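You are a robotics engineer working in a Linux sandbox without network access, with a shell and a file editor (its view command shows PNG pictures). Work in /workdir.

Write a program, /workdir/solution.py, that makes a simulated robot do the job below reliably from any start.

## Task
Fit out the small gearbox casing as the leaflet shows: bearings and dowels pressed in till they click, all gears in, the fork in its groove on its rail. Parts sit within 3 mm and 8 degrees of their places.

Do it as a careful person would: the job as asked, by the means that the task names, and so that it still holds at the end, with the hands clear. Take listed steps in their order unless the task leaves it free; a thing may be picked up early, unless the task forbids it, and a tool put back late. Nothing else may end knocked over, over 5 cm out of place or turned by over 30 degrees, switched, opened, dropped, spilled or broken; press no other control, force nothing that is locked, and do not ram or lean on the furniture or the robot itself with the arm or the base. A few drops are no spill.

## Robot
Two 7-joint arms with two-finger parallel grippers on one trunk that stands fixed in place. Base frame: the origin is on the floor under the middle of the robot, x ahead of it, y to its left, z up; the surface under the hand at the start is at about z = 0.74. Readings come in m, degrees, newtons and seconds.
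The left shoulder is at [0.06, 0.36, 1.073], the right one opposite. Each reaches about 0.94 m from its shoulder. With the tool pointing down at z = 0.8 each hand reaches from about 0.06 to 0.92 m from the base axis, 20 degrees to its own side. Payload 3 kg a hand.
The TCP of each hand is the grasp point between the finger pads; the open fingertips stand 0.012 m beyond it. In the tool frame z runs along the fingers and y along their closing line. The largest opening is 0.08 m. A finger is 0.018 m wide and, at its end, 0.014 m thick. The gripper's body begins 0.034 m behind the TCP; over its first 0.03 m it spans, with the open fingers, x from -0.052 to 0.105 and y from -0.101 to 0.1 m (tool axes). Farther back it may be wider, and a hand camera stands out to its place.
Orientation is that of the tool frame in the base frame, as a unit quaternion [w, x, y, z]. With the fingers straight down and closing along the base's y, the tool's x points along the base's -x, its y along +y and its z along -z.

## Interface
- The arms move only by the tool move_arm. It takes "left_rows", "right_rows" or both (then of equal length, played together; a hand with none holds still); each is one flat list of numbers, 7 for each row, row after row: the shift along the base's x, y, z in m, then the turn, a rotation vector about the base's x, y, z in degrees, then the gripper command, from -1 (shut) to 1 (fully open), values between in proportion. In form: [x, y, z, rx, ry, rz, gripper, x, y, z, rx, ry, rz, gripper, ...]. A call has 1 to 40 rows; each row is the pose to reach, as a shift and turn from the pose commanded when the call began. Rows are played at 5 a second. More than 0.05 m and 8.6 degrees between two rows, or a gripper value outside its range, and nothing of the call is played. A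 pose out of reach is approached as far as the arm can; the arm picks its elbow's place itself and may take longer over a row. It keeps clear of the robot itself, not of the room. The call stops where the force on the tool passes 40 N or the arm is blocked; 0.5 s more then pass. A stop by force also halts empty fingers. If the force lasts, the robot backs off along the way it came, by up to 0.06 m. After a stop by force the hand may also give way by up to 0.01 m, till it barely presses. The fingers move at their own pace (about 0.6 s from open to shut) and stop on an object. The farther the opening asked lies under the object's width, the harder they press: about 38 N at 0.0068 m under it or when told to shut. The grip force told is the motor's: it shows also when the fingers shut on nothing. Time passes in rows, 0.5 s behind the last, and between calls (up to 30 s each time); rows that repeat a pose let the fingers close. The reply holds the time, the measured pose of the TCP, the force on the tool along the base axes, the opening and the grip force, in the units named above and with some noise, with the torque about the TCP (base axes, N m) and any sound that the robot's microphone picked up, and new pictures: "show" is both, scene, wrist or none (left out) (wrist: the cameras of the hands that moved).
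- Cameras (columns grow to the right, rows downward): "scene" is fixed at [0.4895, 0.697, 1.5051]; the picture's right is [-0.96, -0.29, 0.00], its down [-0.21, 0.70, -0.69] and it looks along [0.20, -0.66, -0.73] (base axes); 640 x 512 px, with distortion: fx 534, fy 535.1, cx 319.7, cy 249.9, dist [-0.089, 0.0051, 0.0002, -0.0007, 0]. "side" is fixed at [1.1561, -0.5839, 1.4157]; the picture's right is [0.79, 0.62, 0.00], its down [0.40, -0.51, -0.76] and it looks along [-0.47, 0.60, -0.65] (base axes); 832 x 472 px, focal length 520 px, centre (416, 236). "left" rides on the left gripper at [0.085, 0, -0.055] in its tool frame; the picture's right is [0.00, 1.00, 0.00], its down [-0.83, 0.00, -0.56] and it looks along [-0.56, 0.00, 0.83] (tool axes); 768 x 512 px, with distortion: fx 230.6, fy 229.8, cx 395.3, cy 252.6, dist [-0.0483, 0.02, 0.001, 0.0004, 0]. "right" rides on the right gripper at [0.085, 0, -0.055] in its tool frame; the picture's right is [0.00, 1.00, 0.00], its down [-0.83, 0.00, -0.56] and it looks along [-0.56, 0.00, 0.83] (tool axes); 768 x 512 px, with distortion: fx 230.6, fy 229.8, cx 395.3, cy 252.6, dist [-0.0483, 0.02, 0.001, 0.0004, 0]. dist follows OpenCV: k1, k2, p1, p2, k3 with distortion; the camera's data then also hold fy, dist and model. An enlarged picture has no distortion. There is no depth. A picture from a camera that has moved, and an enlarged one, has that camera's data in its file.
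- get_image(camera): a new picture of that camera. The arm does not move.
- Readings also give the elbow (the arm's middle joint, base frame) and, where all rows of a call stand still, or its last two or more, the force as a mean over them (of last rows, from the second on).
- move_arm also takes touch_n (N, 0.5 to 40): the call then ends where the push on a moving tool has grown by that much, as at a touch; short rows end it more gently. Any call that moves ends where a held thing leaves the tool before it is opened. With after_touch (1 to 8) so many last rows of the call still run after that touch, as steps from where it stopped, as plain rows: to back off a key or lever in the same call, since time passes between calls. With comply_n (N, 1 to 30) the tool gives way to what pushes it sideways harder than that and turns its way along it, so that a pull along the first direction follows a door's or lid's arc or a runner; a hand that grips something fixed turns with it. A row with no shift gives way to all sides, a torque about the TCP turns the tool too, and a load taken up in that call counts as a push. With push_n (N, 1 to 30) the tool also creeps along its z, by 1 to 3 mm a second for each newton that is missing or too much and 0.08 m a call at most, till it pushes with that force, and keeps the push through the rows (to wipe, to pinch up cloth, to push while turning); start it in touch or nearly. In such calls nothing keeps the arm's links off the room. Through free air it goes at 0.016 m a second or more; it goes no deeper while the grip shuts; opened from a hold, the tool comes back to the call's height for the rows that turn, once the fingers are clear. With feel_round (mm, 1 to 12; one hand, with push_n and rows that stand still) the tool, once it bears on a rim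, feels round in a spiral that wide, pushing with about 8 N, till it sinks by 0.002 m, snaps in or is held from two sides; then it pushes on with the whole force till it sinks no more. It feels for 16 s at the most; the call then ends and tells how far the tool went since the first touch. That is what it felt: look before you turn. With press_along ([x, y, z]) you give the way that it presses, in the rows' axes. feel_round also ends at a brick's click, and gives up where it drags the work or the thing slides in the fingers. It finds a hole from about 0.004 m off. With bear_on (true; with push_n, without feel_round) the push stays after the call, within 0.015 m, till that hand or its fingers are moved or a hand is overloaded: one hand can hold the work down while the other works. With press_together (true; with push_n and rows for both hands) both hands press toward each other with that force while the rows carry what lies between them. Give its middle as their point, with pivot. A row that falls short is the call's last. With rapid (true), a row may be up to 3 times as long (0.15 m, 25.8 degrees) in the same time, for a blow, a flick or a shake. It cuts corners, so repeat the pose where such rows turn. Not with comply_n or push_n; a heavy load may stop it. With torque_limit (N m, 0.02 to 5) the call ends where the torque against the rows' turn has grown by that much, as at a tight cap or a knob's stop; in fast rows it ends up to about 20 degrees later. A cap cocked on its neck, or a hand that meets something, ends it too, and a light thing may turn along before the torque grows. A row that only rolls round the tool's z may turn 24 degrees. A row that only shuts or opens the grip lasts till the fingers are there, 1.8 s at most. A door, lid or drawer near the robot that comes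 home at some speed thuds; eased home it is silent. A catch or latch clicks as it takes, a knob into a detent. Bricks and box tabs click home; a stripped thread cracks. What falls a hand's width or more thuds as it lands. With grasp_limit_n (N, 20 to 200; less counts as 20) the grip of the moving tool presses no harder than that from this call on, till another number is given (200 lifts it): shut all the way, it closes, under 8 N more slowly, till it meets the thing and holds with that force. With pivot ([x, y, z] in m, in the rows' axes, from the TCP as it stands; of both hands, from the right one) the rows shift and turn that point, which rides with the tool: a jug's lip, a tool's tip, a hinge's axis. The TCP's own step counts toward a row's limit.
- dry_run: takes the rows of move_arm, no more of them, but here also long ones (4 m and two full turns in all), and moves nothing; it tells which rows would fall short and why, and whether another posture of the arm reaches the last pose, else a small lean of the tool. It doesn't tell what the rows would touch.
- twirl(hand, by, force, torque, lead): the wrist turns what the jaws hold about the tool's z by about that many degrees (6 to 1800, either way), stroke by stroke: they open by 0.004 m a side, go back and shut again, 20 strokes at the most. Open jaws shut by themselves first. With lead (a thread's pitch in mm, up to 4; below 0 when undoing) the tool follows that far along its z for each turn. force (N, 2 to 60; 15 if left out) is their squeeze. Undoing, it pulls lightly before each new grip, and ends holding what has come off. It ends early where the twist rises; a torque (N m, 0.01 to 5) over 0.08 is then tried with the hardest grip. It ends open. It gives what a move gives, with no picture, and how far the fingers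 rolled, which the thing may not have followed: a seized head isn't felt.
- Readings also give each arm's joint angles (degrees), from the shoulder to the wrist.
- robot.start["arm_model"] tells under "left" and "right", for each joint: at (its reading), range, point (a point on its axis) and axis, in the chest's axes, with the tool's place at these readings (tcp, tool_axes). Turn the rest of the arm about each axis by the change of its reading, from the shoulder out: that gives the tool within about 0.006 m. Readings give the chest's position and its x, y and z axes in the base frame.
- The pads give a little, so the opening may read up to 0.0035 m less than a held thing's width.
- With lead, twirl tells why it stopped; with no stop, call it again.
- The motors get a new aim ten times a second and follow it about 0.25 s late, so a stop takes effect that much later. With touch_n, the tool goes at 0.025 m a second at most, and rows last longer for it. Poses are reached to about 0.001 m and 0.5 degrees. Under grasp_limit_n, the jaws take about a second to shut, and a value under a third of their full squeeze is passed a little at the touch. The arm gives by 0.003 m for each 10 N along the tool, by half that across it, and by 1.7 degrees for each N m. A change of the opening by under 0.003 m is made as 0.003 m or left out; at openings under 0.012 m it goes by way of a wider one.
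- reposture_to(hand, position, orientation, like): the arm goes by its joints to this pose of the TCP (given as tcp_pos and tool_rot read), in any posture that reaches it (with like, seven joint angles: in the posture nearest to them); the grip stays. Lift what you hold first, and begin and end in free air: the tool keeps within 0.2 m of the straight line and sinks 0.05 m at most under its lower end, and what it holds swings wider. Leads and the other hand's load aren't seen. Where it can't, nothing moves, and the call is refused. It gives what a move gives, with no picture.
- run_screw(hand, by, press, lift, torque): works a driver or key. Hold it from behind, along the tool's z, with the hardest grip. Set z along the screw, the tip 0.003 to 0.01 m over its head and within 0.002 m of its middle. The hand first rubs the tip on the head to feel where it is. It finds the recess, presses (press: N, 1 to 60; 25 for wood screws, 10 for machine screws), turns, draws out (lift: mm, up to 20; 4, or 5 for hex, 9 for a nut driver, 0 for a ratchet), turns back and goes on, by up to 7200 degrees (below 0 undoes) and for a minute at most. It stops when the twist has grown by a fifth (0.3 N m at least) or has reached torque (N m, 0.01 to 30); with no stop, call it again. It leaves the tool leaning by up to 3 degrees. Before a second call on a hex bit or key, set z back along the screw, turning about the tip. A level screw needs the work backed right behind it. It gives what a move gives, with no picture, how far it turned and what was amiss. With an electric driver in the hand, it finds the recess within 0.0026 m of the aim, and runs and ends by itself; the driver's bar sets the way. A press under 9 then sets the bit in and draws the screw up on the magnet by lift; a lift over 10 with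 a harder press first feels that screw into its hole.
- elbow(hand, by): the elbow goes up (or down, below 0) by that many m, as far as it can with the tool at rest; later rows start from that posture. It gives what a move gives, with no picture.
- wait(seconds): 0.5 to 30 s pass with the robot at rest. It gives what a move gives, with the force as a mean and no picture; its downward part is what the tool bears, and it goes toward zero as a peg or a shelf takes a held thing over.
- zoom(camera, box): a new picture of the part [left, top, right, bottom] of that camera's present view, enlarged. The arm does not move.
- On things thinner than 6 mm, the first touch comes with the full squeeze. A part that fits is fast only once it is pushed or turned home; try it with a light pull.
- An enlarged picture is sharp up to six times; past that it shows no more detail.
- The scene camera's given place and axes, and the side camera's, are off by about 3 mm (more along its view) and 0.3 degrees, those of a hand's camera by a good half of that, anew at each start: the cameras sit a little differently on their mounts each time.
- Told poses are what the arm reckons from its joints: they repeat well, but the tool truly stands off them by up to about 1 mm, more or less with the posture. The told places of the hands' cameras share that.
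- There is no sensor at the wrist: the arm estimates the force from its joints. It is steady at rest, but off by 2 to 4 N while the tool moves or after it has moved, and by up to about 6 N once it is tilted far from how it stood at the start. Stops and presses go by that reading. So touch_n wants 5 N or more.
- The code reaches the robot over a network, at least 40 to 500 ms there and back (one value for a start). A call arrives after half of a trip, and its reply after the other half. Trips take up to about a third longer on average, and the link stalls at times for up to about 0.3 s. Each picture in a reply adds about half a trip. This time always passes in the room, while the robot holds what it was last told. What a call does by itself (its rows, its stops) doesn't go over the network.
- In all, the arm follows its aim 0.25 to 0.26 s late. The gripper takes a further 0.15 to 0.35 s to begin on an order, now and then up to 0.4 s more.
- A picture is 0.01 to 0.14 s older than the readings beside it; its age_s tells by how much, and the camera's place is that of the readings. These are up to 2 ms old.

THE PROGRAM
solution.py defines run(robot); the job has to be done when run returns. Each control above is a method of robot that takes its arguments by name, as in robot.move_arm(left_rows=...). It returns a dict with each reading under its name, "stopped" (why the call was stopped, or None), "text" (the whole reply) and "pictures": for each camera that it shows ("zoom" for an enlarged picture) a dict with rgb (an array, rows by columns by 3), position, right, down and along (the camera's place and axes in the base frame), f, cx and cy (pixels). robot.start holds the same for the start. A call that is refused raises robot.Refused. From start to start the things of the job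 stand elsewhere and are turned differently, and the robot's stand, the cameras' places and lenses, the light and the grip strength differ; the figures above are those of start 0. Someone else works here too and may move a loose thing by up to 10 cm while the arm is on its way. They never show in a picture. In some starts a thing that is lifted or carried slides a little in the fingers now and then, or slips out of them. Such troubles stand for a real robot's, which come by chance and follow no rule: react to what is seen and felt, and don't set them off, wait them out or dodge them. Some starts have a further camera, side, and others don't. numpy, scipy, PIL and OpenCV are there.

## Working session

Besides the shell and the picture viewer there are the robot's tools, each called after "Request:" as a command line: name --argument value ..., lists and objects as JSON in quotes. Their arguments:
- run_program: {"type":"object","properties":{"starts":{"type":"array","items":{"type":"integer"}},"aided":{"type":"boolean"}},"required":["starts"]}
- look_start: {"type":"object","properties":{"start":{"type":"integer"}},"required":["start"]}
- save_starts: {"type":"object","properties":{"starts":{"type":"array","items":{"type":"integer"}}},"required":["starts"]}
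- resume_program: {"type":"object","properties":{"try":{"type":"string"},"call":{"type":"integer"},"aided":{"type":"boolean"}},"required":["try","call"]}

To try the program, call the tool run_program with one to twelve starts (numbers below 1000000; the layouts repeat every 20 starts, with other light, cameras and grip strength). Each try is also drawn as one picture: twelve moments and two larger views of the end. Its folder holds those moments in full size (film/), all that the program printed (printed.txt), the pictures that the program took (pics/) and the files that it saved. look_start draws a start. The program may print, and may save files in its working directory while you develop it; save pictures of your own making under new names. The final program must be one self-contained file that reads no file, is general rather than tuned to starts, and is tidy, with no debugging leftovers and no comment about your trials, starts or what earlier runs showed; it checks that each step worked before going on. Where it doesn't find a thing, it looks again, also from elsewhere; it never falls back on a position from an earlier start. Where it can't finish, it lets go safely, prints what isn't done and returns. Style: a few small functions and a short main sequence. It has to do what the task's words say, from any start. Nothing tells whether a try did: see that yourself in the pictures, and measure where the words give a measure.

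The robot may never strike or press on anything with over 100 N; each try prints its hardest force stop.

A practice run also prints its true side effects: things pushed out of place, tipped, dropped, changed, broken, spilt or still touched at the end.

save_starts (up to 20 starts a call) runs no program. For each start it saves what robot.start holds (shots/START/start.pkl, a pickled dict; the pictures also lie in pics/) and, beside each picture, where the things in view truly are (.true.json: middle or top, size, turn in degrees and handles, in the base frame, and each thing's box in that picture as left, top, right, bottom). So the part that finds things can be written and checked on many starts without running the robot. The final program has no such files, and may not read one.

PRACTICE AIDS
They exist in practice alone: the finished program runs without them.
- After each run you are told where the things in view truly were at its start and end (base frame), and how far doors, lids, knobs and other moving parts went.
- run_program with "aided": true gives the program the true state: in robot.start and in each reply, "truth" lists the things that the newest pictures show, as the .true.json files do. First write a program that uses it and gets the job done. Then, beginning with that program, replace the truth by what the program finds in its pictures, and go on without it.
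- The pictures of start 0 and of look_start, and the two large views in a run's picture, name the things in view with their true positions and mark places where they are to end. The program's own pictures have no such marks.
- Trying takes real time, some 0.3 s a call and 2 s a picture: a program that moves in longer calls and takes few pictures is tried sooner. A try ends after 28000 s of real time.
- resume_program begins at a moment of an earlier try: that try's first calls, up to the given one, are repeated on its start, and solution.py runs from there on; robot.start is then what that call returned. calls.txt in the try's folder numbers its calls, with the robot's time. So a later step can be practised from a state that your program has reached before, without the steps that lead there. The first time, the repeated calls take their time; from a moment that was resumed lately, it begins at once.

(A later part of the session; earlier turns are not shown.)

```bash
cd /workdir && cat src/c_detect.py src/d_arm.py
```

```text
def find_casing(view):
    """The casing's pose from its grey outline and then its edges, and how well the picture bears it out."""
    cells = np.mgrid[-380:381:2, -380:381:2]
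    middle = view.ground_point(np.array(view.rgb.shape[1::-1]) / 2, TABLE_Z + 50)
    plane = middle + np.stack([*cells, 0 * cells[0]], -1)
    grey = view.sample(view.colours()['grey'], plane) * view.shows(plane)
    patch = np.stack([*np.mgrid[-150:151:2, -150:151:2], np.zeros((151, 151))], -1)
    tries = []
    for yaw in range(-180, 180, 5):
        local = patch @ turn(yaw * UP)
        template = (2.0 * in_casing(local, 3) - in_casing(local, 25)).astype(np.float32)
        _, score, _, (j, i) = cv2.minMaxLoc(cv2.matchTemplate(grey, template, cv2.TM_CCORR))
        tries.append((score, yaw, plane[i + 75, j + 75] - 50 * UP))
    results = []
    for _, yaw, pos in sorted(tries, key=lambda t: -t[0])[:5]:
        pose = Pose(pos, turn(yaw * UP))
        pose = pose.shifted(view.sweep(view.visible(CASING, pose), 10))
        results.append(fit([view], CASING, pose, (6, 6, 3, 0.2, 0.2, 4), reaches=(3, 2, 1.4, 1, 0.7)))
    return max(results, key=by_quality)


class Part:
    """A part where it was seen from an eye point; a score near 1 is as good a match as is usual for its kind."""

    def __init__(self, kind, pose, score=1.0, eye=np.zeros(3)):
        self.kind, self.pose, self.score, self.eye = kind, pose, score, eye

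    @property
    def middle(self):
        return self.pose(self.kind.core.mean(0))

    def same_as(self, other):
        return self.kind is other.kind and np.linalg.norm(self.middle - other.middle) < 8

    def covers(self, other, eye):
        """Whether this part stands in the same place of a picture as the other."""
        pts = other.pose(other.kind.core)
        behind = self.pose.inv()(pts + 150 * unit(pts - eye))
        return self.kind.shape.hides(behind, self.pose.inv()(eye)).mean() > 0.4


class Finder:
    """Looks for loose parts in a picture laid flat on the bench: spots by colour, poses by edge direction, a fit."""

    CELL, SPAN, LEAST = 1.2, 14, 0.65

    def __init__(self, view, casing, around, radius):
        self.view, self.casing, self.around, self.radius = view, casing, around, radius
        self.colours, half = view.colours(), int((radius + 70) / self.CELL)
        self.corner = np.array([*(around[:2] - half * self.CELL), casing.pos[2] + 20])
        rows, columns = np.mgrid[:2 * half, :2 * half]
        plane = self.corner + self.CELL * np.dstack([rows, columns, 0 * rows])
        shown = view.shows(plane).astype(np.float32)
        log = view.sample(view.blurred(0.7 * self.CELL * view.scale(around)), plane)
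        gx, gy = cv2.Sobel(log, -1, 0, 1, scale=0.25), cv2.Sobel(log, -1, 1, 0, scale=0.25)
        slopes = shown * [contrast(gx * np.cos(a) + gy * np.sin(a), 0) for a in np.arange(8) * np.pi / 8]
        self.busy = (slopes / (slopes + 0.25)).max(0)
        layers = [cv2.GaussianBlur(cv2.dilate(self.busy * (s / (slopes.max(0) + 1e-6)) ** 4, np.ones((2, 2))),
                                   (0, 0), 0.7, borderType=cv2.BORDER_REPLICATE) for s in slopes]
        self.masks = {name: shown * view.sample(mask, plane) for name, mask in self.colours.items()}
        layers = np.concatenate([layers - 0.5 * np.mean(layers, 0), list(self.masks.values())]).astype(np.float32)
        padded = np.pad(layers, ((0, 0), (self.SPAN, self.SPAN), (self.SPAN, self.SPAN)))
        self.windows = np.lib.stride_tricks.sliding_window_view(padded, (2 * self.SPAN + 1,) * 2, (1, 2))

    def at_height(self, pts, z):
        """The points at that height that lie on the same lines of sight."""
        eye = self.view.eye
        return eye + (pts - eye) * (z - eye[2]) / np.minimum(pts[..., 2:] - eye[2], -1)

    def cells(self, pts):
        return (self.at_height(pts, self.corner[2]) - self.corner)[..., :2] / self.CELL

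    def windows_at(self, layer, pts):
        return self.windows[(layer, *np.clip(np.rint(self.cells(pts)).astype(int), 0, len(self.busy) - 1).T)]

    def spots(self, colour):
        """The middles of coloured patches with edges in them, large ones first."""
        mask = self.masks[colour] * np.clip(cv2.GaussianBlur(self.busy, (0, 0), 8) / 0.15, 0, 1) ** 2
        spots = []
        for sigma, least in ((20, 0.3), (11, 0.13), (6, 0.25), (2.5, 0.3)):
            level = cv2.GaussianBlur(mask, (0, 0), sigma)
            for cell in np.argwhere((level == cv2.dilate(level, np.ones((15, 15)))) & (level > least)):
                spot = self.corner + self.CELL * np.append(cell, 0)
                if apart(spot, self.around) < self.radius + 20 and all(
                        np.linalg.norm(spot - other) > 9 for other in spots):
                    spots.append(spot)
        return spots

    def levels(self, spot, relief):
        """The heights that a part seen at the spot may rest on; with a relief, also what is in line behind it."""
        levels = set(np.round(ground(self.casing, spot + 18 * circle(1, 0)[::4, :3]), 1))
        if relief:
            sight = self.at_height(spot, self.casing.pos[2] + np.c_[np.arange(100, 0, -1)])
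            behind = sight[relief.gaps(Pose(), sight, 1) < 0][:1, 2]
            levels.update(z for z in behind if z > max(levels) + 6)
        return levels

    def guesses(self, kind, tilt, spot, levels):
        """The resting poses with that tilt that put the part's coloured core on the spot."""
        core = kind.core.mean(0)
        reach = kind.rim[0] if kind is FORK else abs(np.sin(np.radians(tilt))) * (kind.shape.height / 2 + 14)
        count = max(8, int(reach)) if reach else 1
        for yaw in np.arange(count) * (180 if kind.two_way and tilt == 90 else 360) / count:
            rot = leaning(yaw, tilt)
            rise = (rot @ core)[2] - (kind.shape.skin @ rot[2]).min()
            for level in levels:
                yield Pose(self.at_height(spot, level + rise) - rot @ core, rot)

    def match(self, kind, pose):
        """Slides a guess over the picture; returns its best score and pose."""
        core = pose(kind.core)
        filled = self.windows_at(8 + list(self.masks).index(kind.colour), core).mean(0) / kind.fill
        edges = self.view.visible(kind.shape, pose) if filled.max() > 0.7 else []
        if len(edges) < 20:
            return 0, pose
        along = self.cells(edges[:, :3] + edges[:, 3:6]) - self.cells(edges[:, :3])
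        layer = np.round(np.arctan2(along[:, 0], -along[:, 1]) / np.pi * 8).astype(int) % 8
        weight = (np.sqrt(edges[:, 6]) * np.linalg.norm(along, axis=1)).astype(np.float32)
        score = np.tensordot(weight / weight.sum(), self.windows_at(layer, edges[:, :3]), 1) * np.minimum(filled, 1)
        shift = self.CELL * np.append(np.subtract(np.unravel_index(score.argmax(), score.shape), self.SPAN), 0)
        middle = core.mean(0)
        pose = pose.shifted(self.at_height(self.at_height(middle, self.corner[2]) + shift, middle[2]) - middle)
        skin = pose(kind.shape.skin[::3])
        rests = abs((skin[:, 2] - ground(self.casing, skin)).min()) < 4
        return score.max() * (1 if rests else 0.9), pose

    def confirm(self, kind, pose):
        """Fits a pose and scores it by its colour and its edges, with those of each direction counting alike."""
        view, spread, screens = self.view, [3] * 3 + [300 / kind.size] * 3, [(Blocks, self.casing)]
        pose, quality = fit([view], kind.shape, pose, spread, screens=screens, reaches=(1.8, 1.2, 0.8, 0.8))
        edges = view.visible(kind.shape, pose, screens)
        if quality < 0.5 * kind.usual or len(edges) < 15:
            return Part(kind, pose, 0)
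        across, off, clear = view.find_edges(edges, 0.8)
        agree = clear / (1 + (off * edges[:, 6] / max(0.4, 0.7 / view.scale(pose.pos))) ** 2)
        weight = edges[:, 6] * view.lengths(edges)
        group = np.rint(np.arctan2(*view.axes[:2] @ across.T) / np.pi * 4).astype(int) % 4
        even = np.mean(np.bincount(group, agree * weight, 4) / (np.bincount(group, weight, 4) + 0.5))
        filled = view.sample(self.colours[kind.colour], pose(kind.core)[None]).mean()
        return Part(kind, pose, min(quality, 1.25 * even) / kind.usual * min(filled / kind.fill, 1), view.eye)

    def evidence(self, part):
        """How much of the picture a part explains."""
        length = self.view.lengths(self.view.visible(part.kind.shape, part.pose)).sum()
        return (min(part.score, 1.05) - 0.55) * length ** 0.6

    def on_casing(self, spot):
        """Whether the casing itself shows at that spot."""
        rim, foot, eye = self.casing.inv()([*self.at_height(spot, self.casing.pos[2] + np.c_[[55, 25]]), self.view.eye])
        return in_casing(rim, 4) or in_casing(foot) or CASING.hides(foot[None], eye)[0]

    def again(self, hints):
        """The parts that are looked for just where they were or may be."""
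        return [self.confirm(hint.kind, self.match(hint.kind, hint.pose)[1]) for hint in hints
                if self.view.shows(hint.middle)]

    def search(self, kinds, known, relief=None, inside=False):
        """Candidates of those kinds besides the known parts, outside the casing or also inside it.

        With a relief they may have fallen, and lie any way up on whatever it holds.
        """
        found = []
        for colour in sorted({kind.colour for kind in kinds}):
            for spot in self.spots(colour):
                probe = Part(DOWEL, Pose(spot - DOWEL.core.mean(0)))
                if any(part.covers(probe, self.view.eye) for part in known + found if part.score > 0.95):
                    continue
                if colour == 'grey' and not inside and self.on_casing(spot):
                    continue
                levels = self.levels(spot, relief)
                for kind in (k for k in kinds if k.colour == colour):
                    best = [max((self.match(kind, pose) for pose in self.guesses(kind, tilt, spot, levels)),
                                key=lambda match: match[0]) for tilt in kind.tilts + kind.odd_tilts * bool(relief)]
                    least = max(0.15, 0.8 * max(score for score, _ in best))
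                    found += [self.confirm(kind, pose) for score, pose in best if score > least]
        if relief:
            found += [self.confirm(part.kind, part.pose) for part in found if part.score > 0.55]
        return [part for part in found if not relief or relief.has_room(part)]

    def choose(self, found, fitted):
        """The candidates that best explain the picture and are seen whole."""
        view, kept = self.view, []
        for part in sorted((p for p in found if p.score > self.LEAST), key=self.evidence, reverse=True):
            if not any(other.covers(part, view.eye) or part.covers(other, view.eye) for other in kept) and not any(
                    other.covers(part, view.eye) for other in fitted):
                kept.append(part)
        return [part for part in kept if view.shows(part.pose(part.kind.shape.skin)).all()
                and apart(part.middle, self.around) < self.radius and on_bench(self.casing.inv()(part.middle))]


DOWN = np.diag([-1.0, 1, -1])
ZOOM_WIDE, ZOOM_FINGERS = (175, 28, 615, 321), (245, 250, 545, 450)
PLAIN_POSTURE = [-18, -40, 0, 162, 0, 58, -18]
JOINT_MARGINS = [(35, 25, 35, 42, 35, 35, 35), (35, 25, 35, 12, 35, 35, 35)]
STRETCHED_ELBOW = 24
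# Edges of a fully open finger's pad, in the tool frame, and their dark sides.
PAD_EDGES = [((8.25, 49.75, 7.68), (8.34, 49.71, -4.73), -1), ((7.12, 48.39, -5.64), (-8.31, 48.32, -5.69), -1),
             ((-9.4, 47.31, -5.32), (-9.06, 40.38, -5.28), -1), ((8.2, 47.74, 10.01), (8.13, 39.44, 9.81), 1)]


def tool_rot(coords):
    """The tool's axes from the last three of: x, y, z, lean about x and y, and yaw."""
    coords = np.asarray(coords, float)
    return turn(coords[..., 3:] * (1, 1, 0)) @ turn(coords[..., 5:] * UP) @ DOWN


class Ear:
    """Tells whether a press fit has clicked home, and how many have popped loose without clicking again."""

    def __init__(self):
        self.clicked, self.loosened = False, 0

    def listen(self, reply):
        for sound in re.findall('snap|click|pop', ' '.join(re.findall('heard:.*', reply['text']))):
            self.clicked = sound != 'pop'
            self.loosened = max(0, self.loosened + (-1 if self.clicked else 1))


class Arm:
    """One arm: its readings, motions, camera, and how comfortably it reaches a pose."""

    def __init__(self, robot, side, ear):
        self.robot, self.side, self.sign, self.ear = robot, side, 1 if side == 'left' else -1, ear
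        model = robot.start['arm_model'][side]
        chest = Pose(1000 * np.array(robot.start['chest position']), np.transpose(robot.start['chest axes']))
        self.joints = list(zip(np.array(model['axis']) @ chest.rot.T, chest(1000 * np.array(model['point']))))
        self.zero, self.limits = np.array(model['at']), np.array(model['range']).T
        self.limits[0, 3] = STRETCHED_ELBOW
        self.home = chest * Pose(1000 * np.array(model['tcp']), np.transpose(model['tool_axes']))
        self.shoulder = self.joints[0][1]
        self.rest = Pose(self.shoulder + (300, 100 * self.sign, -50), DOWN)
        self.lens = robot.get_image(camera=side)['pictures'][side]
        self.biases = [View(self.lens).tool.pos - 1000 * np.array(robot.start[side + '_tcp_pos'])]
        self.eye_fix, self.opening, self.plan, self.shunned = np.zeros(3), 80.0, None, []
        self.read(robot.start)

    def read(self, reply, aim=None):
        """Takes in the readings. They are coarser than the arm's moves, so an aim that they bear out is kept."""
        own = {name.removeprefix(self.side + '_'): value for name, value in reply.items()}
        self.told, self.angles, self.force = 1000 * np.array(own['tcp_pos']), own['joint angles'], own['ft_force']
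        self.width, self.squeeze = 1000 * own['grip_width'], own['grasp_force']
        self.pose = Pose(self.told + np.median(self.biases[-9:], 0),
                         Rotation.from_quat(np.roll(own['tool_rot'], -1)).as_matrix())
        if aim and np.linalg.norm(aim.pos - self.pose.pos) < 1 and not reply['stopped']:
            self.pose.pos = aim.pos
        if aim and aim.angle_to(self.pose) < 1.3:
            self.pose.rot = aim.rot
        if aim and 'out of reach' in reply['text']:
            self.shunned.append(aim)
        self.ear.listen(reply)
        self.reply = reply  #D

    def coords(self, pose):
        """Position, lean and yaw of a tool pose, with the yaw counted within the wrist's range."""
        across = np.cross(-UP, pose.axis)
        lean = unit(across) * np.degrees(np.arctan2(np.linalg.norm(across), -pose.axis[2]))
        yaw = Pose(rot=turn(-lean) @ pose.rot @ DOWN).yaw
        middle = self.middle_yaw(pose.pos)
        return np.array([*pose.pos, *lean[:2], middle + (yaw - middle + 180) % 360 - 180])

    def middle_yaw(self, pos):
        out = pos - self.shoulder
        return np.degrees(np.arctan2(out[..., 1], out[..., 0])) - 45 * self.sign

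    def forward(self, angles):
        """The TCP, the tool's axes and the Jacobian for each row of joint angles."""
        rot, pos, axes, points = np.tile(np.eye(3), (len(angles), 1, 1)), np.zeros(3), [], []
        for (axis, point), angle in zip(self.joints, (angles - self.zero).T):
            axes.append(rot @ axis)
            points.append(rot @ point + pos)
            rot = rot @ turn(np.outer(angle, axis))
            pos = points[-1] - rot @ point
        tcp = rot @ self.home.pos + pos
        return tcp, rot @ self.home.rot, np.dstack([np.cross(axes, tcp - points) / 300, axes]).transpose(1, 2, 0)

    def rehearse(self, goals, height=TABLE_Z + 180, starts=None, angles=None):
        """Works out the way up to a height, across and down to each goal, with the joints moving as little as may be.

        Gives each way's strain, which is 0 where the joints keep well off their limits and far over 1 out of reach, and
        the joint angles at its end.
        """
        first, last = np.broadcast_arrays(*(np.array([self.coords(p) for p in poses])
                                            for poses in (starts or [self.pose], goals)))
        angles = np.zeros((len(last), 7)) + (self.angles if angles is None else angles)
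        up, across = (c + np.outer(np.maximum(height - c[:, 2], 0), np.eye(6)[2]) for c in (first, last))
        legs = (first, up, 4), (up, across, 19), (across, last, 5), (last, last, 3)
        nearness = []
        for aims in np.concatenate([np.linspace(*leg)[1:] for leg in legs]):
            tcp, rot, jacobian = self.forward(angles)
            twist = Rotation.from_matrix(tool_rot(aims) @ rot.swapaxes(1, 2)).as_rotvec()
            error = np.c_[(aims[:, :3] - tcp) / 300, twist]
            square = jacobian @ jacobian.swapaxes(1, 2) + 0.001 * np.eye(6)
            step = jacobian.swapaxes(1, 2) @ np.linalg.solve(square, error[..., None])
            angles = np.clip(angles + np.degrees(step[..., 0]), *self.limits)
            nearness.append(1 - (np.abs(angles[:, None] - self.limits) / JOINT_MARGINS).min((1, 2)))
        wound = np.abs(last[:, 5] - self.middle_yaw(last[:, :3])) / 35 - 3.9
        flipping = np.clip(np.abs(angles[:, 4]) / 45 - 1, 0, 2) * (angles[:, 5] < 25)
        strain = 6 * np.clip(np.max([nearness[-1], 2 * np.max(nearness[3:], 0) - 1, wound], 0), 0, 2) ** 3
        strain += 2 * flipping + 300 * np.clip(np.linalg.norm(error, axis=1) - 0.005, 0, 1)
        for pose in self.shunned:
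            strain += np.linalg.norm((last - self.coords(pose)) / (90, 90, 90, 15, 15, 45), axis=1) < 1
        return strain, angles

    def strain(self, pose):
        return self.rehearse([pose])[0][0]

    def effort(self, pose):
        """A small cost for the way to a pose."""
        change = self.coords(pose) - self.coords(self.pose)
        return np.linalg.norm(change[:3]) / 1500 + np.linalg.norm(change[3:]) / 400

    def way(self, start, end, step):
        """The poses after start up to end, at most a step and 7 degrees apart."""
        first, change = self.coords(start), self.coords(end) - self.coords(start)
        count = int(np.ceil(max(np.linalg.norm(change[:3]) / step, np.linalg.norm(change[3:]) / 7, 1)))
        return [Pose(c[:3], tool_rot(c)) for c in first + np.outer(np.arange(1, count + 1) / count, change)]

    def play(self, poses, **options):
        """Plays one row for each pose; tells whether it ran to the end."""
        rows = [[*(p.pos - self.pose.pos) / 1000, *Rotation.from_matrix(p.rot @ self.pose.rot.T).as_rotvec(degrees=True),
                 np.clip(self.opening / 40 - 1, -1, 1)] for p in poses]
        reply = self.robot.move_arm(**{self.side + '_rows': np.ravel(rows).tolist()}, **options)
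        self.read(reply, poses[-1])
        log_play(self, poses, options)  #D
        return not reply['stopped']

    def move(self, *stops, step=40, **options):
        """Goes through these poses and comes to rest; tells whether nothing stopped it."""
        poses = [p for start, end in zip((self.pose, *stops), stops) for p in self.way(start, end, step)] + [stops[-1]]
        return all(self.play(poses[i:i + 18], **options) for i in range(0, len(poses), 18))

    def at(self, pose, slack):
        return np.linalg.norm(pose.pos - self.pose.pos) < slack and self.pose.angle_to(pose) < slack

    def go(self, *stops, step=40):
        """Goes through these poses and takes out what error is left at the last."""
        if not self.move(*stops, step=step):
            raise Trouble('the hand was stopped on its way')
        if not self.at(stops[-1], 1) and not (self.move(stops[-1], step=10) and self.at(stops[-1], 4)):
            raise Trouble('the hand did not get where it was to go')

    def twisted(self):
        return abs(self.angles[2]) > 60

    def untwist(self):
        """Takes up a plain posture at the rest pose, if there is a way to it."""
        orientation = np.roll(Rotation.from_matrix(self.rest.rot).as_quat(), 1).tolist()
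        with contextlib.suppress(self.robot.Refused):
            self.read(self.robot.reposture_to(hand=self.side, position=(self.rest.pos / 1000).tolist(),
                                              orientation=orientation, like=PLAIN_POSTURE))
        note('untwisted', self.side, self.angles)  #D

    def lower(self, pose, step=2, touch=12):
        """Goes slowly till it is there or meets something; tells whether it got there."""
        free = self.force
        for _ in range(4):
            before = self.pose
            if self.move(pose, step=step, touch_n=touch) or self.at(before, 1.5) or self.let_slip():
                break
            if np.linalg.norm(np.subtract(self.force, free)) > 8:
                break
        return self.at(pose, 1.5)

    def push_down(self, force, rows=10, wiggle=0):
        """Presses down with that force, while the tool goes round a circle of that radius."""
        ring = [self.pose.shifted(wiggle * turn(a * UP)[0]) for a in np.linspace(0, 360, rows - 2)]
        self.play(ring + [self.pose] * 2, push_n=float(force), press_along=[0, 0, -1])

    def let_slip(self):
        return self.plan is not None and self.width < 3

    def set_opening(self, opening):
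        """Opens or shuts the fingers and waits till they are there."""
        self.opening = opening
        for _ in range(3):
            self.play([self.pose] * 2)
            if abs(self.width - opening) < 2.5 or opening == 0 and self.squeeze > 15:
                break

    def picture(self, box):
        reply = self.robot.zoom(camera=self.side, box=[float(v) for v in box])
        self.ear.listen(reply)
        view = View(reply['pictures']['zoom'], self.eye_fix)
        self.pose = view.tool
        self.biases.append(view.tool.pos - self.told)
        return view

    def look(self, pts, margin=8):
        """An enlarged picture that takes in these points."""
        seen = (self.pose.inv()(pts) - CAMERA_AT) @ CAMERA_AXES.T
        depth = np.maximum(seen[:, 2:], 10)
        uv = (self.lens['cx'], self.lens['cy']) + self.lens['f'] * seen[:, :2] / depth
        pad, size = self.lens['f'] * margin / depth.mean(), np.array(self.lens['rgb'].shape[1::-1])
        half = np.array([1.5, 1]) * np.clip(((np.ptp(uv, axis=0) / 2 + pad) / (1.5, 1)).max(), 43, 170)
        middle = np.clip((uv.min(0) + uv.max(0)) / 2, half, size - half)
        return self.picture((*(middle - half), *(middle + half)))

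    def calibrate(self):
        """Finds how the camera sits from where it sees the open fingers; tells whether it saw them well."""
        self.eye_fix = np.zeros(3)
        view = self.picture(ZOOM_FINGERS)
        pads = [placed(np.vstack([line(np.multiply(a, (1, k, 1)), np.multiply(b, (1, k, 1)), 1, k * dark, step=1.2)
                                  for a, b, dark in PAD_EDGES]), view.tool) for k in (1, -1)]
        sights = [unit(pad[:, :3].mean(0) - view.eye) for pad in pads]
        shift = np.linalg.lstsq(np.vstack([np.eye(3) - np.outer(s, s) for s in sights]),
                                np.hstack([view.sweep(pad, 6) for pad in pads]), rcond=None)[0]
        for reach in (0.6, 0.4, 0.3, 0.3):
            across, off, clear = view.find_edges(placed(np.vstack(pads), Pose(shift)), reach)
            weight = clear / (1 + (2 * off / reach) ** 2)
            shift += np.linalg.lstsq(across * weight[:, None], off * weight, rcond=None)[0]
        self.eye_fix = -shift @ view.tool.rot
        note('calib', self.side, self.eye_fix, [w.mean() for w in np.split(weight, 2)])  #D
        return min(w.mean() for w in np.split(weight, 2)) > 0.45
```

```bash
cd /workdir && cat src/e_plan.py src/f_bench.py
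```

```text
class Relief:
    """The height of everything on the bench, on a millimetre grid in the casing's frame."""

    CORNER, SIZE = np.array([-450, -800]), (900, 1600)

    def __init__(self, casing, parts, target=None):
        self.frame = casing.inv()
        bare = np.zeros(self.SIZE, np.float32)
        for x0, x1, y0, y1, top in FIXTURES:
            (i0, j0), (i1, j1) = self.cells((x0, y0)), self.cells((x1, y1))
            bare[i0:i1 + 1, j0:j1 + 1] = top
        wall = [self.cells(WALL)[:, ::-1].astype(np.int32)]
        cv2.polylines(cv2.fillPoly(bare, wall, 27), wall, True, 55.7, 9)
        for r, _, top, _, x, y in sorted(CASING.solids.tolist(), key=lambda solid: solid[2]):
            cv2.circle(bare, self.cells((x, y))[::-1].tolist(), round(r), top, -1)
        others = self.with_parts(bare, [part for part in parts if part is not target])
        likely, nearest = LEAFLET[:2]
        self.maps = {1: self.widened(self.with_parts(others, [target] if target else []), 1, likely),
                     3: self.widened(others, 3, nearest), 8: self.widened(others, 8, nearest)}

    def cells(self, pts):
        return np.clip(np.rint(np.asarray(pts)[..., :2] - self.CORNER).astype(int), 0, np.subtract(self.SIZE, 1))

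    def with_parts(self, heights, parts):
        heights = heights.copy()
        for part in parts:
            pts = (self.frame * part.pose)(part.kind.cloud)
            np.maximum.at(heights, tuple(self.cells(pts).T), pts[:, 2])
        return heights

    def widened(self, heights, margin, leaflet_foot):
        heights = cv2.dilate(heights, cv2.getStructuringElement(cv2.MORPH_ELLIPSE, (2 * margin + 1,) * 2))
        y0, y1, lean, top = LEAFLET[2:]
        slope = np.minimum((np.arange(self.SIZE[0]) + self.CORNER[0] - leaflet_foot) / lean, top)
        band = heights[:, y0 - self.CORNER[1]:y1 - self.CORNER[1]]
        np.maximum(band, slope[:, None], out=band)
        return heights

    def gaps(self, pose, pts, margin):
        """How far these points, placed at that pose, stand above what lies within the margin around them."""
        pts = (self.frame * pose)(pts)
        return pts[:, 2] - self.maps[margin][tuple(self.cells(pts).T)]

    def gap(self, pose, pts, margin):
        return float(self.gaps(pose, pts, margin).min())

    def has_room(self, part):
        """Whether a part could be at its pose without lying deep in something else."""
        return np.mean(self.gaps(part.pose, part.kind.cloud, 1) < -8) < 0.2

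    def crowding(self, tool, opening):
        """A cost that grows as the hand comes near things beside it."""
        return sum(weight * np.clip(-self.gap(tool, hand_points(opening), margin) / 4, 0, 1)
                   for margin, weight in ((1, 30), (3, 1.2), (8, 0.4)))

    def free_spot(self, near, room=32):
        """The place on the board closest to a point that has that much room on all sides."""
        x0, x1, y0, y1, top = np.add(FIXTURES[0], 0.8 * room * np.array([1, -1, 1, -1, 0]))
        spots = np.array([(x, y, top) for x in spaced(x0, x1, 10) for y in spaced(y0, y1, 10)])
        for spot in sorted(self.frame.inv()(spots), key=lambda spot: np.linalg.norm(spot - near)):
            if self.gap(Pose(spot), disc(room, 0.1, 6, filled=True), 8) > 0:
                return spot
        raise Trouble('there is no free place on the board')


TIP_GAP, FINGER_PLAY, FORK_RUN = 0.7, 6, 28


class Plan(NamedTuple):
    """How a part gets to a seat: the tool's pose at the pick, the part in the tool, and the part in the casing."""

    cost: float
    arm: Arm
    kind: Kind
    pick: Pose
    hold: Pose
    seat: Seat
    home: Pose


def flipped(kind, pose):
    return pose * Pose(kind.shape.height * UP, turn((180, 0, 0)))


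def unrolled(pose):
    """The same place of a round part, with its y axis level."""
    return Pose(pose.pos, leaning(pose.heading, pose.tilt))


def grips(part):
    """Part poses and tool poses that pinch the part across its axis, with the tool's pitch against that axis."""
    kind = part.kind
    poses = [part.pose if kind is FORK or part.pose.tilt < 3 else unrolled(part.pose)]
    if kind.two_way:
        poses.append(flipped(kind, poses[0]))
    for pose in poses:
        pitches = [p for p in range(-85, 86, 5) if abs(p) < max(pose.tilt + 5, 21) and (p % 10 == 0 or abs(p) > 50)]
        for pitch in pitches:
            for spin in range(0, 360, 15):
                tool = pose * Pose(kind.grip * UP, leaning(spin, pitch) @ DOWN)
                if tool.tilt > 139 and abs(tool.rot[2, 1]) < 0.25:
                    yield pose, tool, pitch


def contact(kind, hold):
    """The length of the part's side that the pads bear on when they hold it so."""
    x, _, z = hold(np.outer(np.arange(1, kind.shape.height, 0.5), UP)).T
    return 0.5 * np.count_nonzero((np.abs(x) < 8) & (z > -5) & (z < 11.5))


def pinches(relief, part):
    """The ways to pinch a part where it lies: cost, tool pose, the part in the tool, and a name for that hold."""
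    kind, opening = part.kind, part.kind.width + FINGER_PLAY
    for number, (pose, tool, pitch) in enumerate(grips(part)):
        tool = tool.raised(max(0, TIP_GAP - relief.gap(tool, hand_points(opening), 1)))
        hold = tool.inv() * pose
        if contact(kind, hold) >= 2.5:
            lean = (180 - tool.tilt) / 40
            cost = 4 / contact(kind, hold) + relief.crowding(tool, opening) + lean + 0.6 * lean ** 2
            hidden_prongs = max(0, -hold.rot[0, 0]) if kind is FORK else 0
            yield cost + 10 * tool.rot[2, 1] ** 2 + hidden_prongs, tool, hold, number if kind is FORK else pitch


def picks(arm, options):
    """The arm's best pinch for each hold: cost, tool pose, the part in the tool, and the joint angles."""
    best = {}
    for (cost, tool, hold, name), strain, angles in zip(options, *arm.rehearse([option[1] for option in options])):
        cost += strain + arm.effort(tool)
        if cost < best.get(name, (8,))[0]:
            best[name] = cost, tool, hold, angles
    return best.values()


def shortfall(relief, tool, kind):
    """How far above the pose that has the part home the fingers must let go."""
    return max(0.5, TIP_GAP - relief.gap(tool, hand_points(kind.width + FINGER_PLAY), 1))


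def places(relief, casing, seat, hold):
    """The cost and the part's pose in the casing for each turn at which a part held so can go into its seat."""
    for spin in [0] if seat.kind is FORK else range(0, 360, 15):
        home = seat.pose * Pose(rot=turn(spin * UP))
        tool = casing * home * hold.inv()
        short = shortfall(relief, tool, seat.kind)
        if seat.mouth - seat.foot - short > np.clip(seat.kind.shape.height / 5, 2.5, 5):
            crowding = relief.crowding(tool.raised(short), seat.kind.width + FINGER_PLAY)
            yield short / 15 + crowding + 0.6 * ((180 - tool.tilt) / 45) ** 2, home


def plans(arms, options, relief, casing, seats):
    """All workable ways to take a part by one of these pinches to one of these seats."""
    for arm in arms if options else ():
        ways = [(Plan(cost + more, arm, seat.kind, pick, hold, seat, home), pick, casing * home * hold.inv(), angles)
                for cost, pick, hold, angles in picks(arm, options)
                for seat in seats for more, home in places(relief, casing, seat, hold)]
        if ways:
            own, starts, goals, angles = zip(*ways)
            for plan, goal, strain in zip(own, goals, arm.rehearse(goals, starts=starts, angles=angles)[0]):
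                if strain < 6:
                    yield plan._replace(cost=plan.cost + strain + plan.pick.angle_to(goal) / 800)


SIGHT = unit(CAMERA_AXES[2] - 0.33 * CAMERA_AXES[1])
SURVEY = [(-45, y, 12) for y in range(-380, 480, 170)]


def levelled(pose, pivot):
    """The pose without its tilt; the pivot, a point of its own frame, stays where it is."""
    rot = turn(pose.yaw * UP)
    return Pose(pose(pivot) - rot @ pivot, rot)


def at_rest(kind, pose):
    """The pose made exactly upright or lying where it is nearly so."""
    middle = kind.core.mean(0)
    for tilt in (0, 90):
        if abs(pose.tilt - tilt) < 110 / kind.size:
            rot = turn(unit(np.cross(UP, pose.axis)) * (tilt - pose.tilt)) @ pose.rot
            return Pose(pose(middle) - rot @ middle, rot)
    return None


class Bench:
    """What is known of the casing and the parts, and the moving and looking that keep it up to date."""

    def __init__(self, robot):
        self.ear = Ear()
        self.arms = [Arm(robot, side, self.ear) for side in ('left', 'right')]
        self.casing, self.loose, self.filled = None, [], []
        self.lost, self.drops, self.doubted = None, [], []
        self.sides, self.refused = itertools.cycle((90, -90, 180, 0)), robot.Refused

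    def part_in(self, seat):
        return Part(seat.kind, self.casing * seat.pose)

    @property
    def fitted(self):
        return [self.part_in(seat) for seat in self.filled]

    def relief(self, target=None):
        return Relief(self.casing, self.loose + self.fitted, target)

    def screens(self, arm, but=None):
        """What may stand between the arm's camera and a thing."""
        return [(hand_screen(round(arm.width)), arm.pose), (CASING, self.casing), (Blocks, self.casing)] + [
            (part.kind.shape, part.pose) for part in self.loose + self.fitted
            if part is not but and apart(part.middle, arm.pose.pos) < 160]

    def travel(self, arm, goal, load=None):
        """Brings an arm to a pose over everything in between; the other arm stands back first."""
        for other in self.arms:
            if other is not arm and goal is not arm.rest and not other.at(other.rest, 10):
                self.travel(other, other.rest)
        stops = [goal]
        if self.casing:
            relief, pts = self.relief(), hand_points(round(max(arm.width, arm.opening)))
            pts = pts if load is None else np.vstack([pts, load])
            least = max(p.pos[2] - relief.gap(p, pts, 8) for p in [arm.pose] + arm.way(arm.pose, goal, 15)) + 18
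            extra = np.arange(0, 200, 30)
            height = least + extra[np.argmin(arm.rehearse([goal] * len(extra), least + extra)[0] + extra / 150)]
            corners = [p.raised(height - p.pos[2]) for p in (arm.pose, goal) if p.pos[2] < height - 2]
            stops = [p for p in corners for _ in range(2)] + stops
        arm.go(*stops, step=40 if load is None else 30)

    def go_to_best(self, options, arms=None, opening=80, lift=0, target=None):
        """Brings the arm that suits over the cheapest of these costs and tool poses; gives the arm and that pose."""
        for arm in self.arms:
            if arm.twisted():
                self.travel(arm, arm.rest)
                arm.untwist()
        relief, (costs, tools) = self.relief(target), zip(*options)
        costs = np.add(costs, [relief.crowding(tool, opening) for tool in tools])
        totals = [(cost + arm.effort(tool) + 1.5 * (arm not in (arms or self.arms)), arm, tool) for arm in self.arms
                  for cost, tool in zip(costs + arm.rehearse(tools)[0], tools)]
        total, arm, tool = cheapest(totals)
        if total > 10:
            raise Trouble('the place is out of reach')
        arm.opening = opening
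        self.travel(arm, tool.raised(lift))
        return arm, tool

    def view_of(self, target, distance, yaw=0, lean=0, arms=None):
        """Looks at a point from that far off, with the hand at about that yaw and lean."""
        options = []
        for more_yaw, more_lean in itertools.product(range(-180, 180, 30), (0, 15)):
            rot = leaning(yaw + more_yaw, -lean - more_lean) @ DOWN
            tool = Pose(target - rot @ (CAMERA_AT + distance * SIGHT), rot)
            options.append((abs(more_yaw) / 60 + more_lean / 20, tool))
        arm, _ = self.go_to_best(options, arms)
        return arm, arm.picture(ZOOM_WIDE)

    def start(self):
        """Calibrates the cameras, finds the casing and surveys the parts."""
        for arm in self.arms:
            for shift in ((0, 0, 0), (-60, 0, 0), (-40, -120 * arm.sign, 30), (100, -60 * arm.sign, 0), (0, 0, 0)):
                if arm.calibrate():
                    break
                self.travel(arm, arm.rest.shifted(shift))
        self.find_casing()
        for spot in SURVEY:
            self.inspect(self.casing(spot), 300, 210)
        kinds = [seat.kind for seat in JOB]
        self.search(lambda: all(len(self.noted(kind, 0.8)) >= kinds.count(kind) for kind in kinds), rounds=1)

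    def find_casing(self):
        for arm, x, y in ((0, 535, 0), (1, 535, -150), (0, 535, 200), (1, 650, -100), (0, 400, 100)):
            self.travel(self.arms[arm], Pose((x, y, TABLE_Z + 350), DOWN))
            pose, quality = find_casing(self.arms[arm].picture(ZOOM_WIDE))
            note('casing', pose.pos, pose.yaw, quality)  #D
            if quality > 0.4:
                self.casing = levelled(pose, 50 * UP)
                _, view = self.view_of(self.casing(45 * UP), 190)
                if self.refit_casing(view, 50 * UP, [(CASING, self.casing)], slack=2):
                    return
        raise Trouble('the casing was not found')

    def refit_casing(self, view, pivot, screens, slack=1):
        """Places the casing anew from a picture, truest at the pivot; tells whether the picture bore it out."""
        def fit_from(x, y, yaw_spread=2):
            reaches = (1.8 * slack, 1.2 * slack, 0.7 * slack, 0.4 * slack, 0.3)
            return fit([view], CASING, self.casing.shifted((x, y, 0)), (2, 2, 1.5, 0.25, 0.25, yaw_spread),
                       Pose(self.casing(pivot)), screens, reaches)

        pose, quality = fit_from(0, 0, 0.5)
        if quality < 0.35:
            moved = max(itertools.starmap(fit_from, itertools.product(range(-6, 7, 3), repeat=2)), key=by_quality)
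            note('refit wide', quality, moved[1])  #D
            pose, quality = moved if moved[1] > 1.25 * quality else (pose, quality)
        note('refit', pose(pivot) - self.casing(pivot), pose.yaw, pose.tilt, quality)  #D
        show('casing', view, CASING, pose, screens)  #D
        if quality > 0.25:
            self.casing = levelled(pose, pivot)
        return quality > 0.25

    def look_at_casing(self, arm, seat):
        """Measures the casing around a seat from where the hand stands."""
        near = CASING.edges[np.linalg.norm(CASING.edges[:, :3] - seat.entry, axis=1) < 110, :3]
        if len(near):
            view = arm.look(self.casing(near), margin=4)
            held = [(arm.plan.kind.shape, arm.pose * arm.plan.hold)] if arm.plan else []
            self.refit_casing(view, seat.entry, self.screens(arm) + held)

    def parts_in(self, view, target, radius):
        """The loose parts around a point of a picture. Only kinds that are not all accounted for are searched for."""
        finder, fitted = Finder(view, self.casing, target, radius), self.fitted
        wanted = [seat.kind for seat in JOB if seat not in self.filled]
        stood = [self.part_in(hole) for hole in HOLES]
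        found = finder.again(hint for hint in self.loose + stood if hint.kind in wanted)
        sure = [p.kind for p in found + [p for p in self.loose if not view.shows(p.middle)] if p.score > 0.85]
        missing = {kind for kind in wanted if sure.count(kind) < wanted.count(kind)}
        found += finder.search(missing - {self.lost}, fitted + found)
        if self.lost in missing:
            inside = any(in_casing(self.casing.inv()(drop), 45) for drop in self.drops)
            found += finder.search([self.lost], fitted + found, Relief(self.casing, fitted), inside)
        for part in found:
            borne_out = any(part.same_as(old) and np.linalg.norm(old.eye - view.eye) > 50 for old in self.loose)
            part.score += 0.1 * (borne_out - sum(map(part.same_as, self.doubted)))
        return finder.choose(found, fitted)

    def inspect(self, target, distance, radius, **approach):
        """Looks for loose parts around a point and notes them; gives the arm, the picture and the parts seen."""
        arm, view = self.view_of(target, distance, **approach)
        seen = self.parts_in(view, target, radius)
        for part in self.loose:
            if distance < 250 and apart(part.middle, target) < 90:
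                part.score -= 0.2
        for part in seen:
            same = [old for old in self.loose if part.covers(old, view.eye) or old.covers(part, view.eye)]
            if distance < 250 or all(old.score < part.score for old in same):
                self.loose = [old for old in self.loose if old not in same] + [part]
        self.loose = [part for part in self.loose if part.score > 0.55]
        show_parts(self, view, seen)  #D
        return arm, view, seen

    def noted(self, kind, least=0.55):
        """The sightings of a kind, those first that are clear and near where one has fallen."""
        return sorted((p for p in self.loose if p.kind is kind and p.score > least),
                      key=lambda p: sum(min(apart(p.middle, drop) / 600, 0.3) for drop in self.drops[-1:]) - p.score)

    def lose(self, part):
        """Notes that a part may have fallen from where it was."""
        self.lost = part.kind
        self.drops.append(part.middle)

    def doubt(self, part):
        """Counts it against a sighting that it did not stand a closer test."""
        part.score = min(part.score, 1) - 0.2
        self.doubted.append(part)

    def search(self, enough, rounds=3):
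        """Looks where something fell or was missed, then all over the bench from other sides, till there is enough."""
        last = self.drops[-1:] or [part.middle for part in self.doubted[:1]]
        spots = [(spot * (1, 1, 0) + (TABLE_Z + 20) * UP, yaw) for spot in last for yaw in (0, 90, -90)]
        for yaw, shift in ((180, (-10, 85, 0)), (0, (110, 0, 0)), (90, (-100, 40, 0)))[:rounds]:
            spots += [(self.casing(np.add(spot, shift)), yaw) for spot in SURVEY]
        for spot, yaw in spots:
            if not enough():
                with contextlib.suppress(Trouble):
                    self.inspect(spot, 260, 210, yaw=yaw)

    def locate(self, seat):
        """Finds a part for that seat and makes sure of it from close by; gives the arm, its picture and the part."""
        for attempt in range(6):
            self.search(lambda: self.noted(seat.kind, 0.55 if attempt else 0.8), rounds=3 if attempt else 0)
            for noted in self.noted(seat.kind)[:1]:
                ends = np.array([noted.middle, self.casing(seat.pose.pos)])
                nearer = min(self.arms, key=lambda arm: np.linalg.norm(ends - arm.shoulder, axis=1).max())
                yaw, lean = next(self.sides) if attempt else 0, 18 * (seat.kind is RAIL or attempt % 3 == 2)
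                with contextlib.suppress(Trouble):
                    arm, view, seen = self.inspect(noted.middle, 190, 140, yaw=yaw, lean=lean, arms=[nearer])
                    for part in seen:
                        if part.kind is seat.kind and np.linalg.norm(part.middle - noted.middle) < 25:
                            return arm, view, part
                self.doubt(noted)
            self.lost = seat.kind
        self.doubted = []
        raise Trouble(f'no {seat.kind.name} was found')

    def look_close(self, arm, part, earlier):
        """Measures a part from where the hand stands, together with earlier pictures; gives the new picture."""
        kind = part.kind
        view, screens = arm.look(part.pose(kind.shape.skin)), self.screens(arm, part)

        def fit_from(about_x, about_y, reach=6):
            lean = turn(np.array([about_x, about_y, 0]) * 300 / kind.size)
            start = Pose(part.middle, lean) * Pose(-part.middle) * part.pose
            start = start.shifted(view.sweep(view.visible(kind.shape, start, screens), reach))
            return fit([view], kind.shape, start, [2 * reach / 3] * 3 + [4] * 3, screens=screens)

        def borne_out(result):
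            return result[1] + sum(fit([other], kind.shape, result[0], [0.3] * 6, screens=screens[1:], reaches=(0.8,))[1]
                                   for other in earlier)

        pose, quality = fit_from(0, 0, 3)
        if quality < 0.9 * kind.usual:
            leant = itertools.starmap(fit_from, itertools.product(range(-2, 3), repeat=2))
            note('close wide', quality / kind.usual)  #D
            pose, quality = max([(pose, quality), *leant], key=borne_out)
        note('close', kind.name, quality / kind.usual, pose(kind.core.mean(0)) - part.middle, pose.tilt)  #D
        show('close', view, kind.shape, pose, screens)  #D
        if quality < 0.6 * kind.usual:
            self.doubt(part)
            raise Trouble(f'the {kind.name} is no longer where it was seen')
        views = [*earlier, view]
        pose, _ = fit(views, kind.shape, pose, (2, 2, 2, 4, 4, 4), screens=screens[1:])
        if at_rest(kind, pose):
            pose, _ = fit(views, kind.shape, at_rest(kind, pose), (1, 1, 1, 0.02, 0.02, 3), screens=screens[1:])
        part.pose = pose
        compare('part', self, arm, kind, pose)  #D
        return view
```

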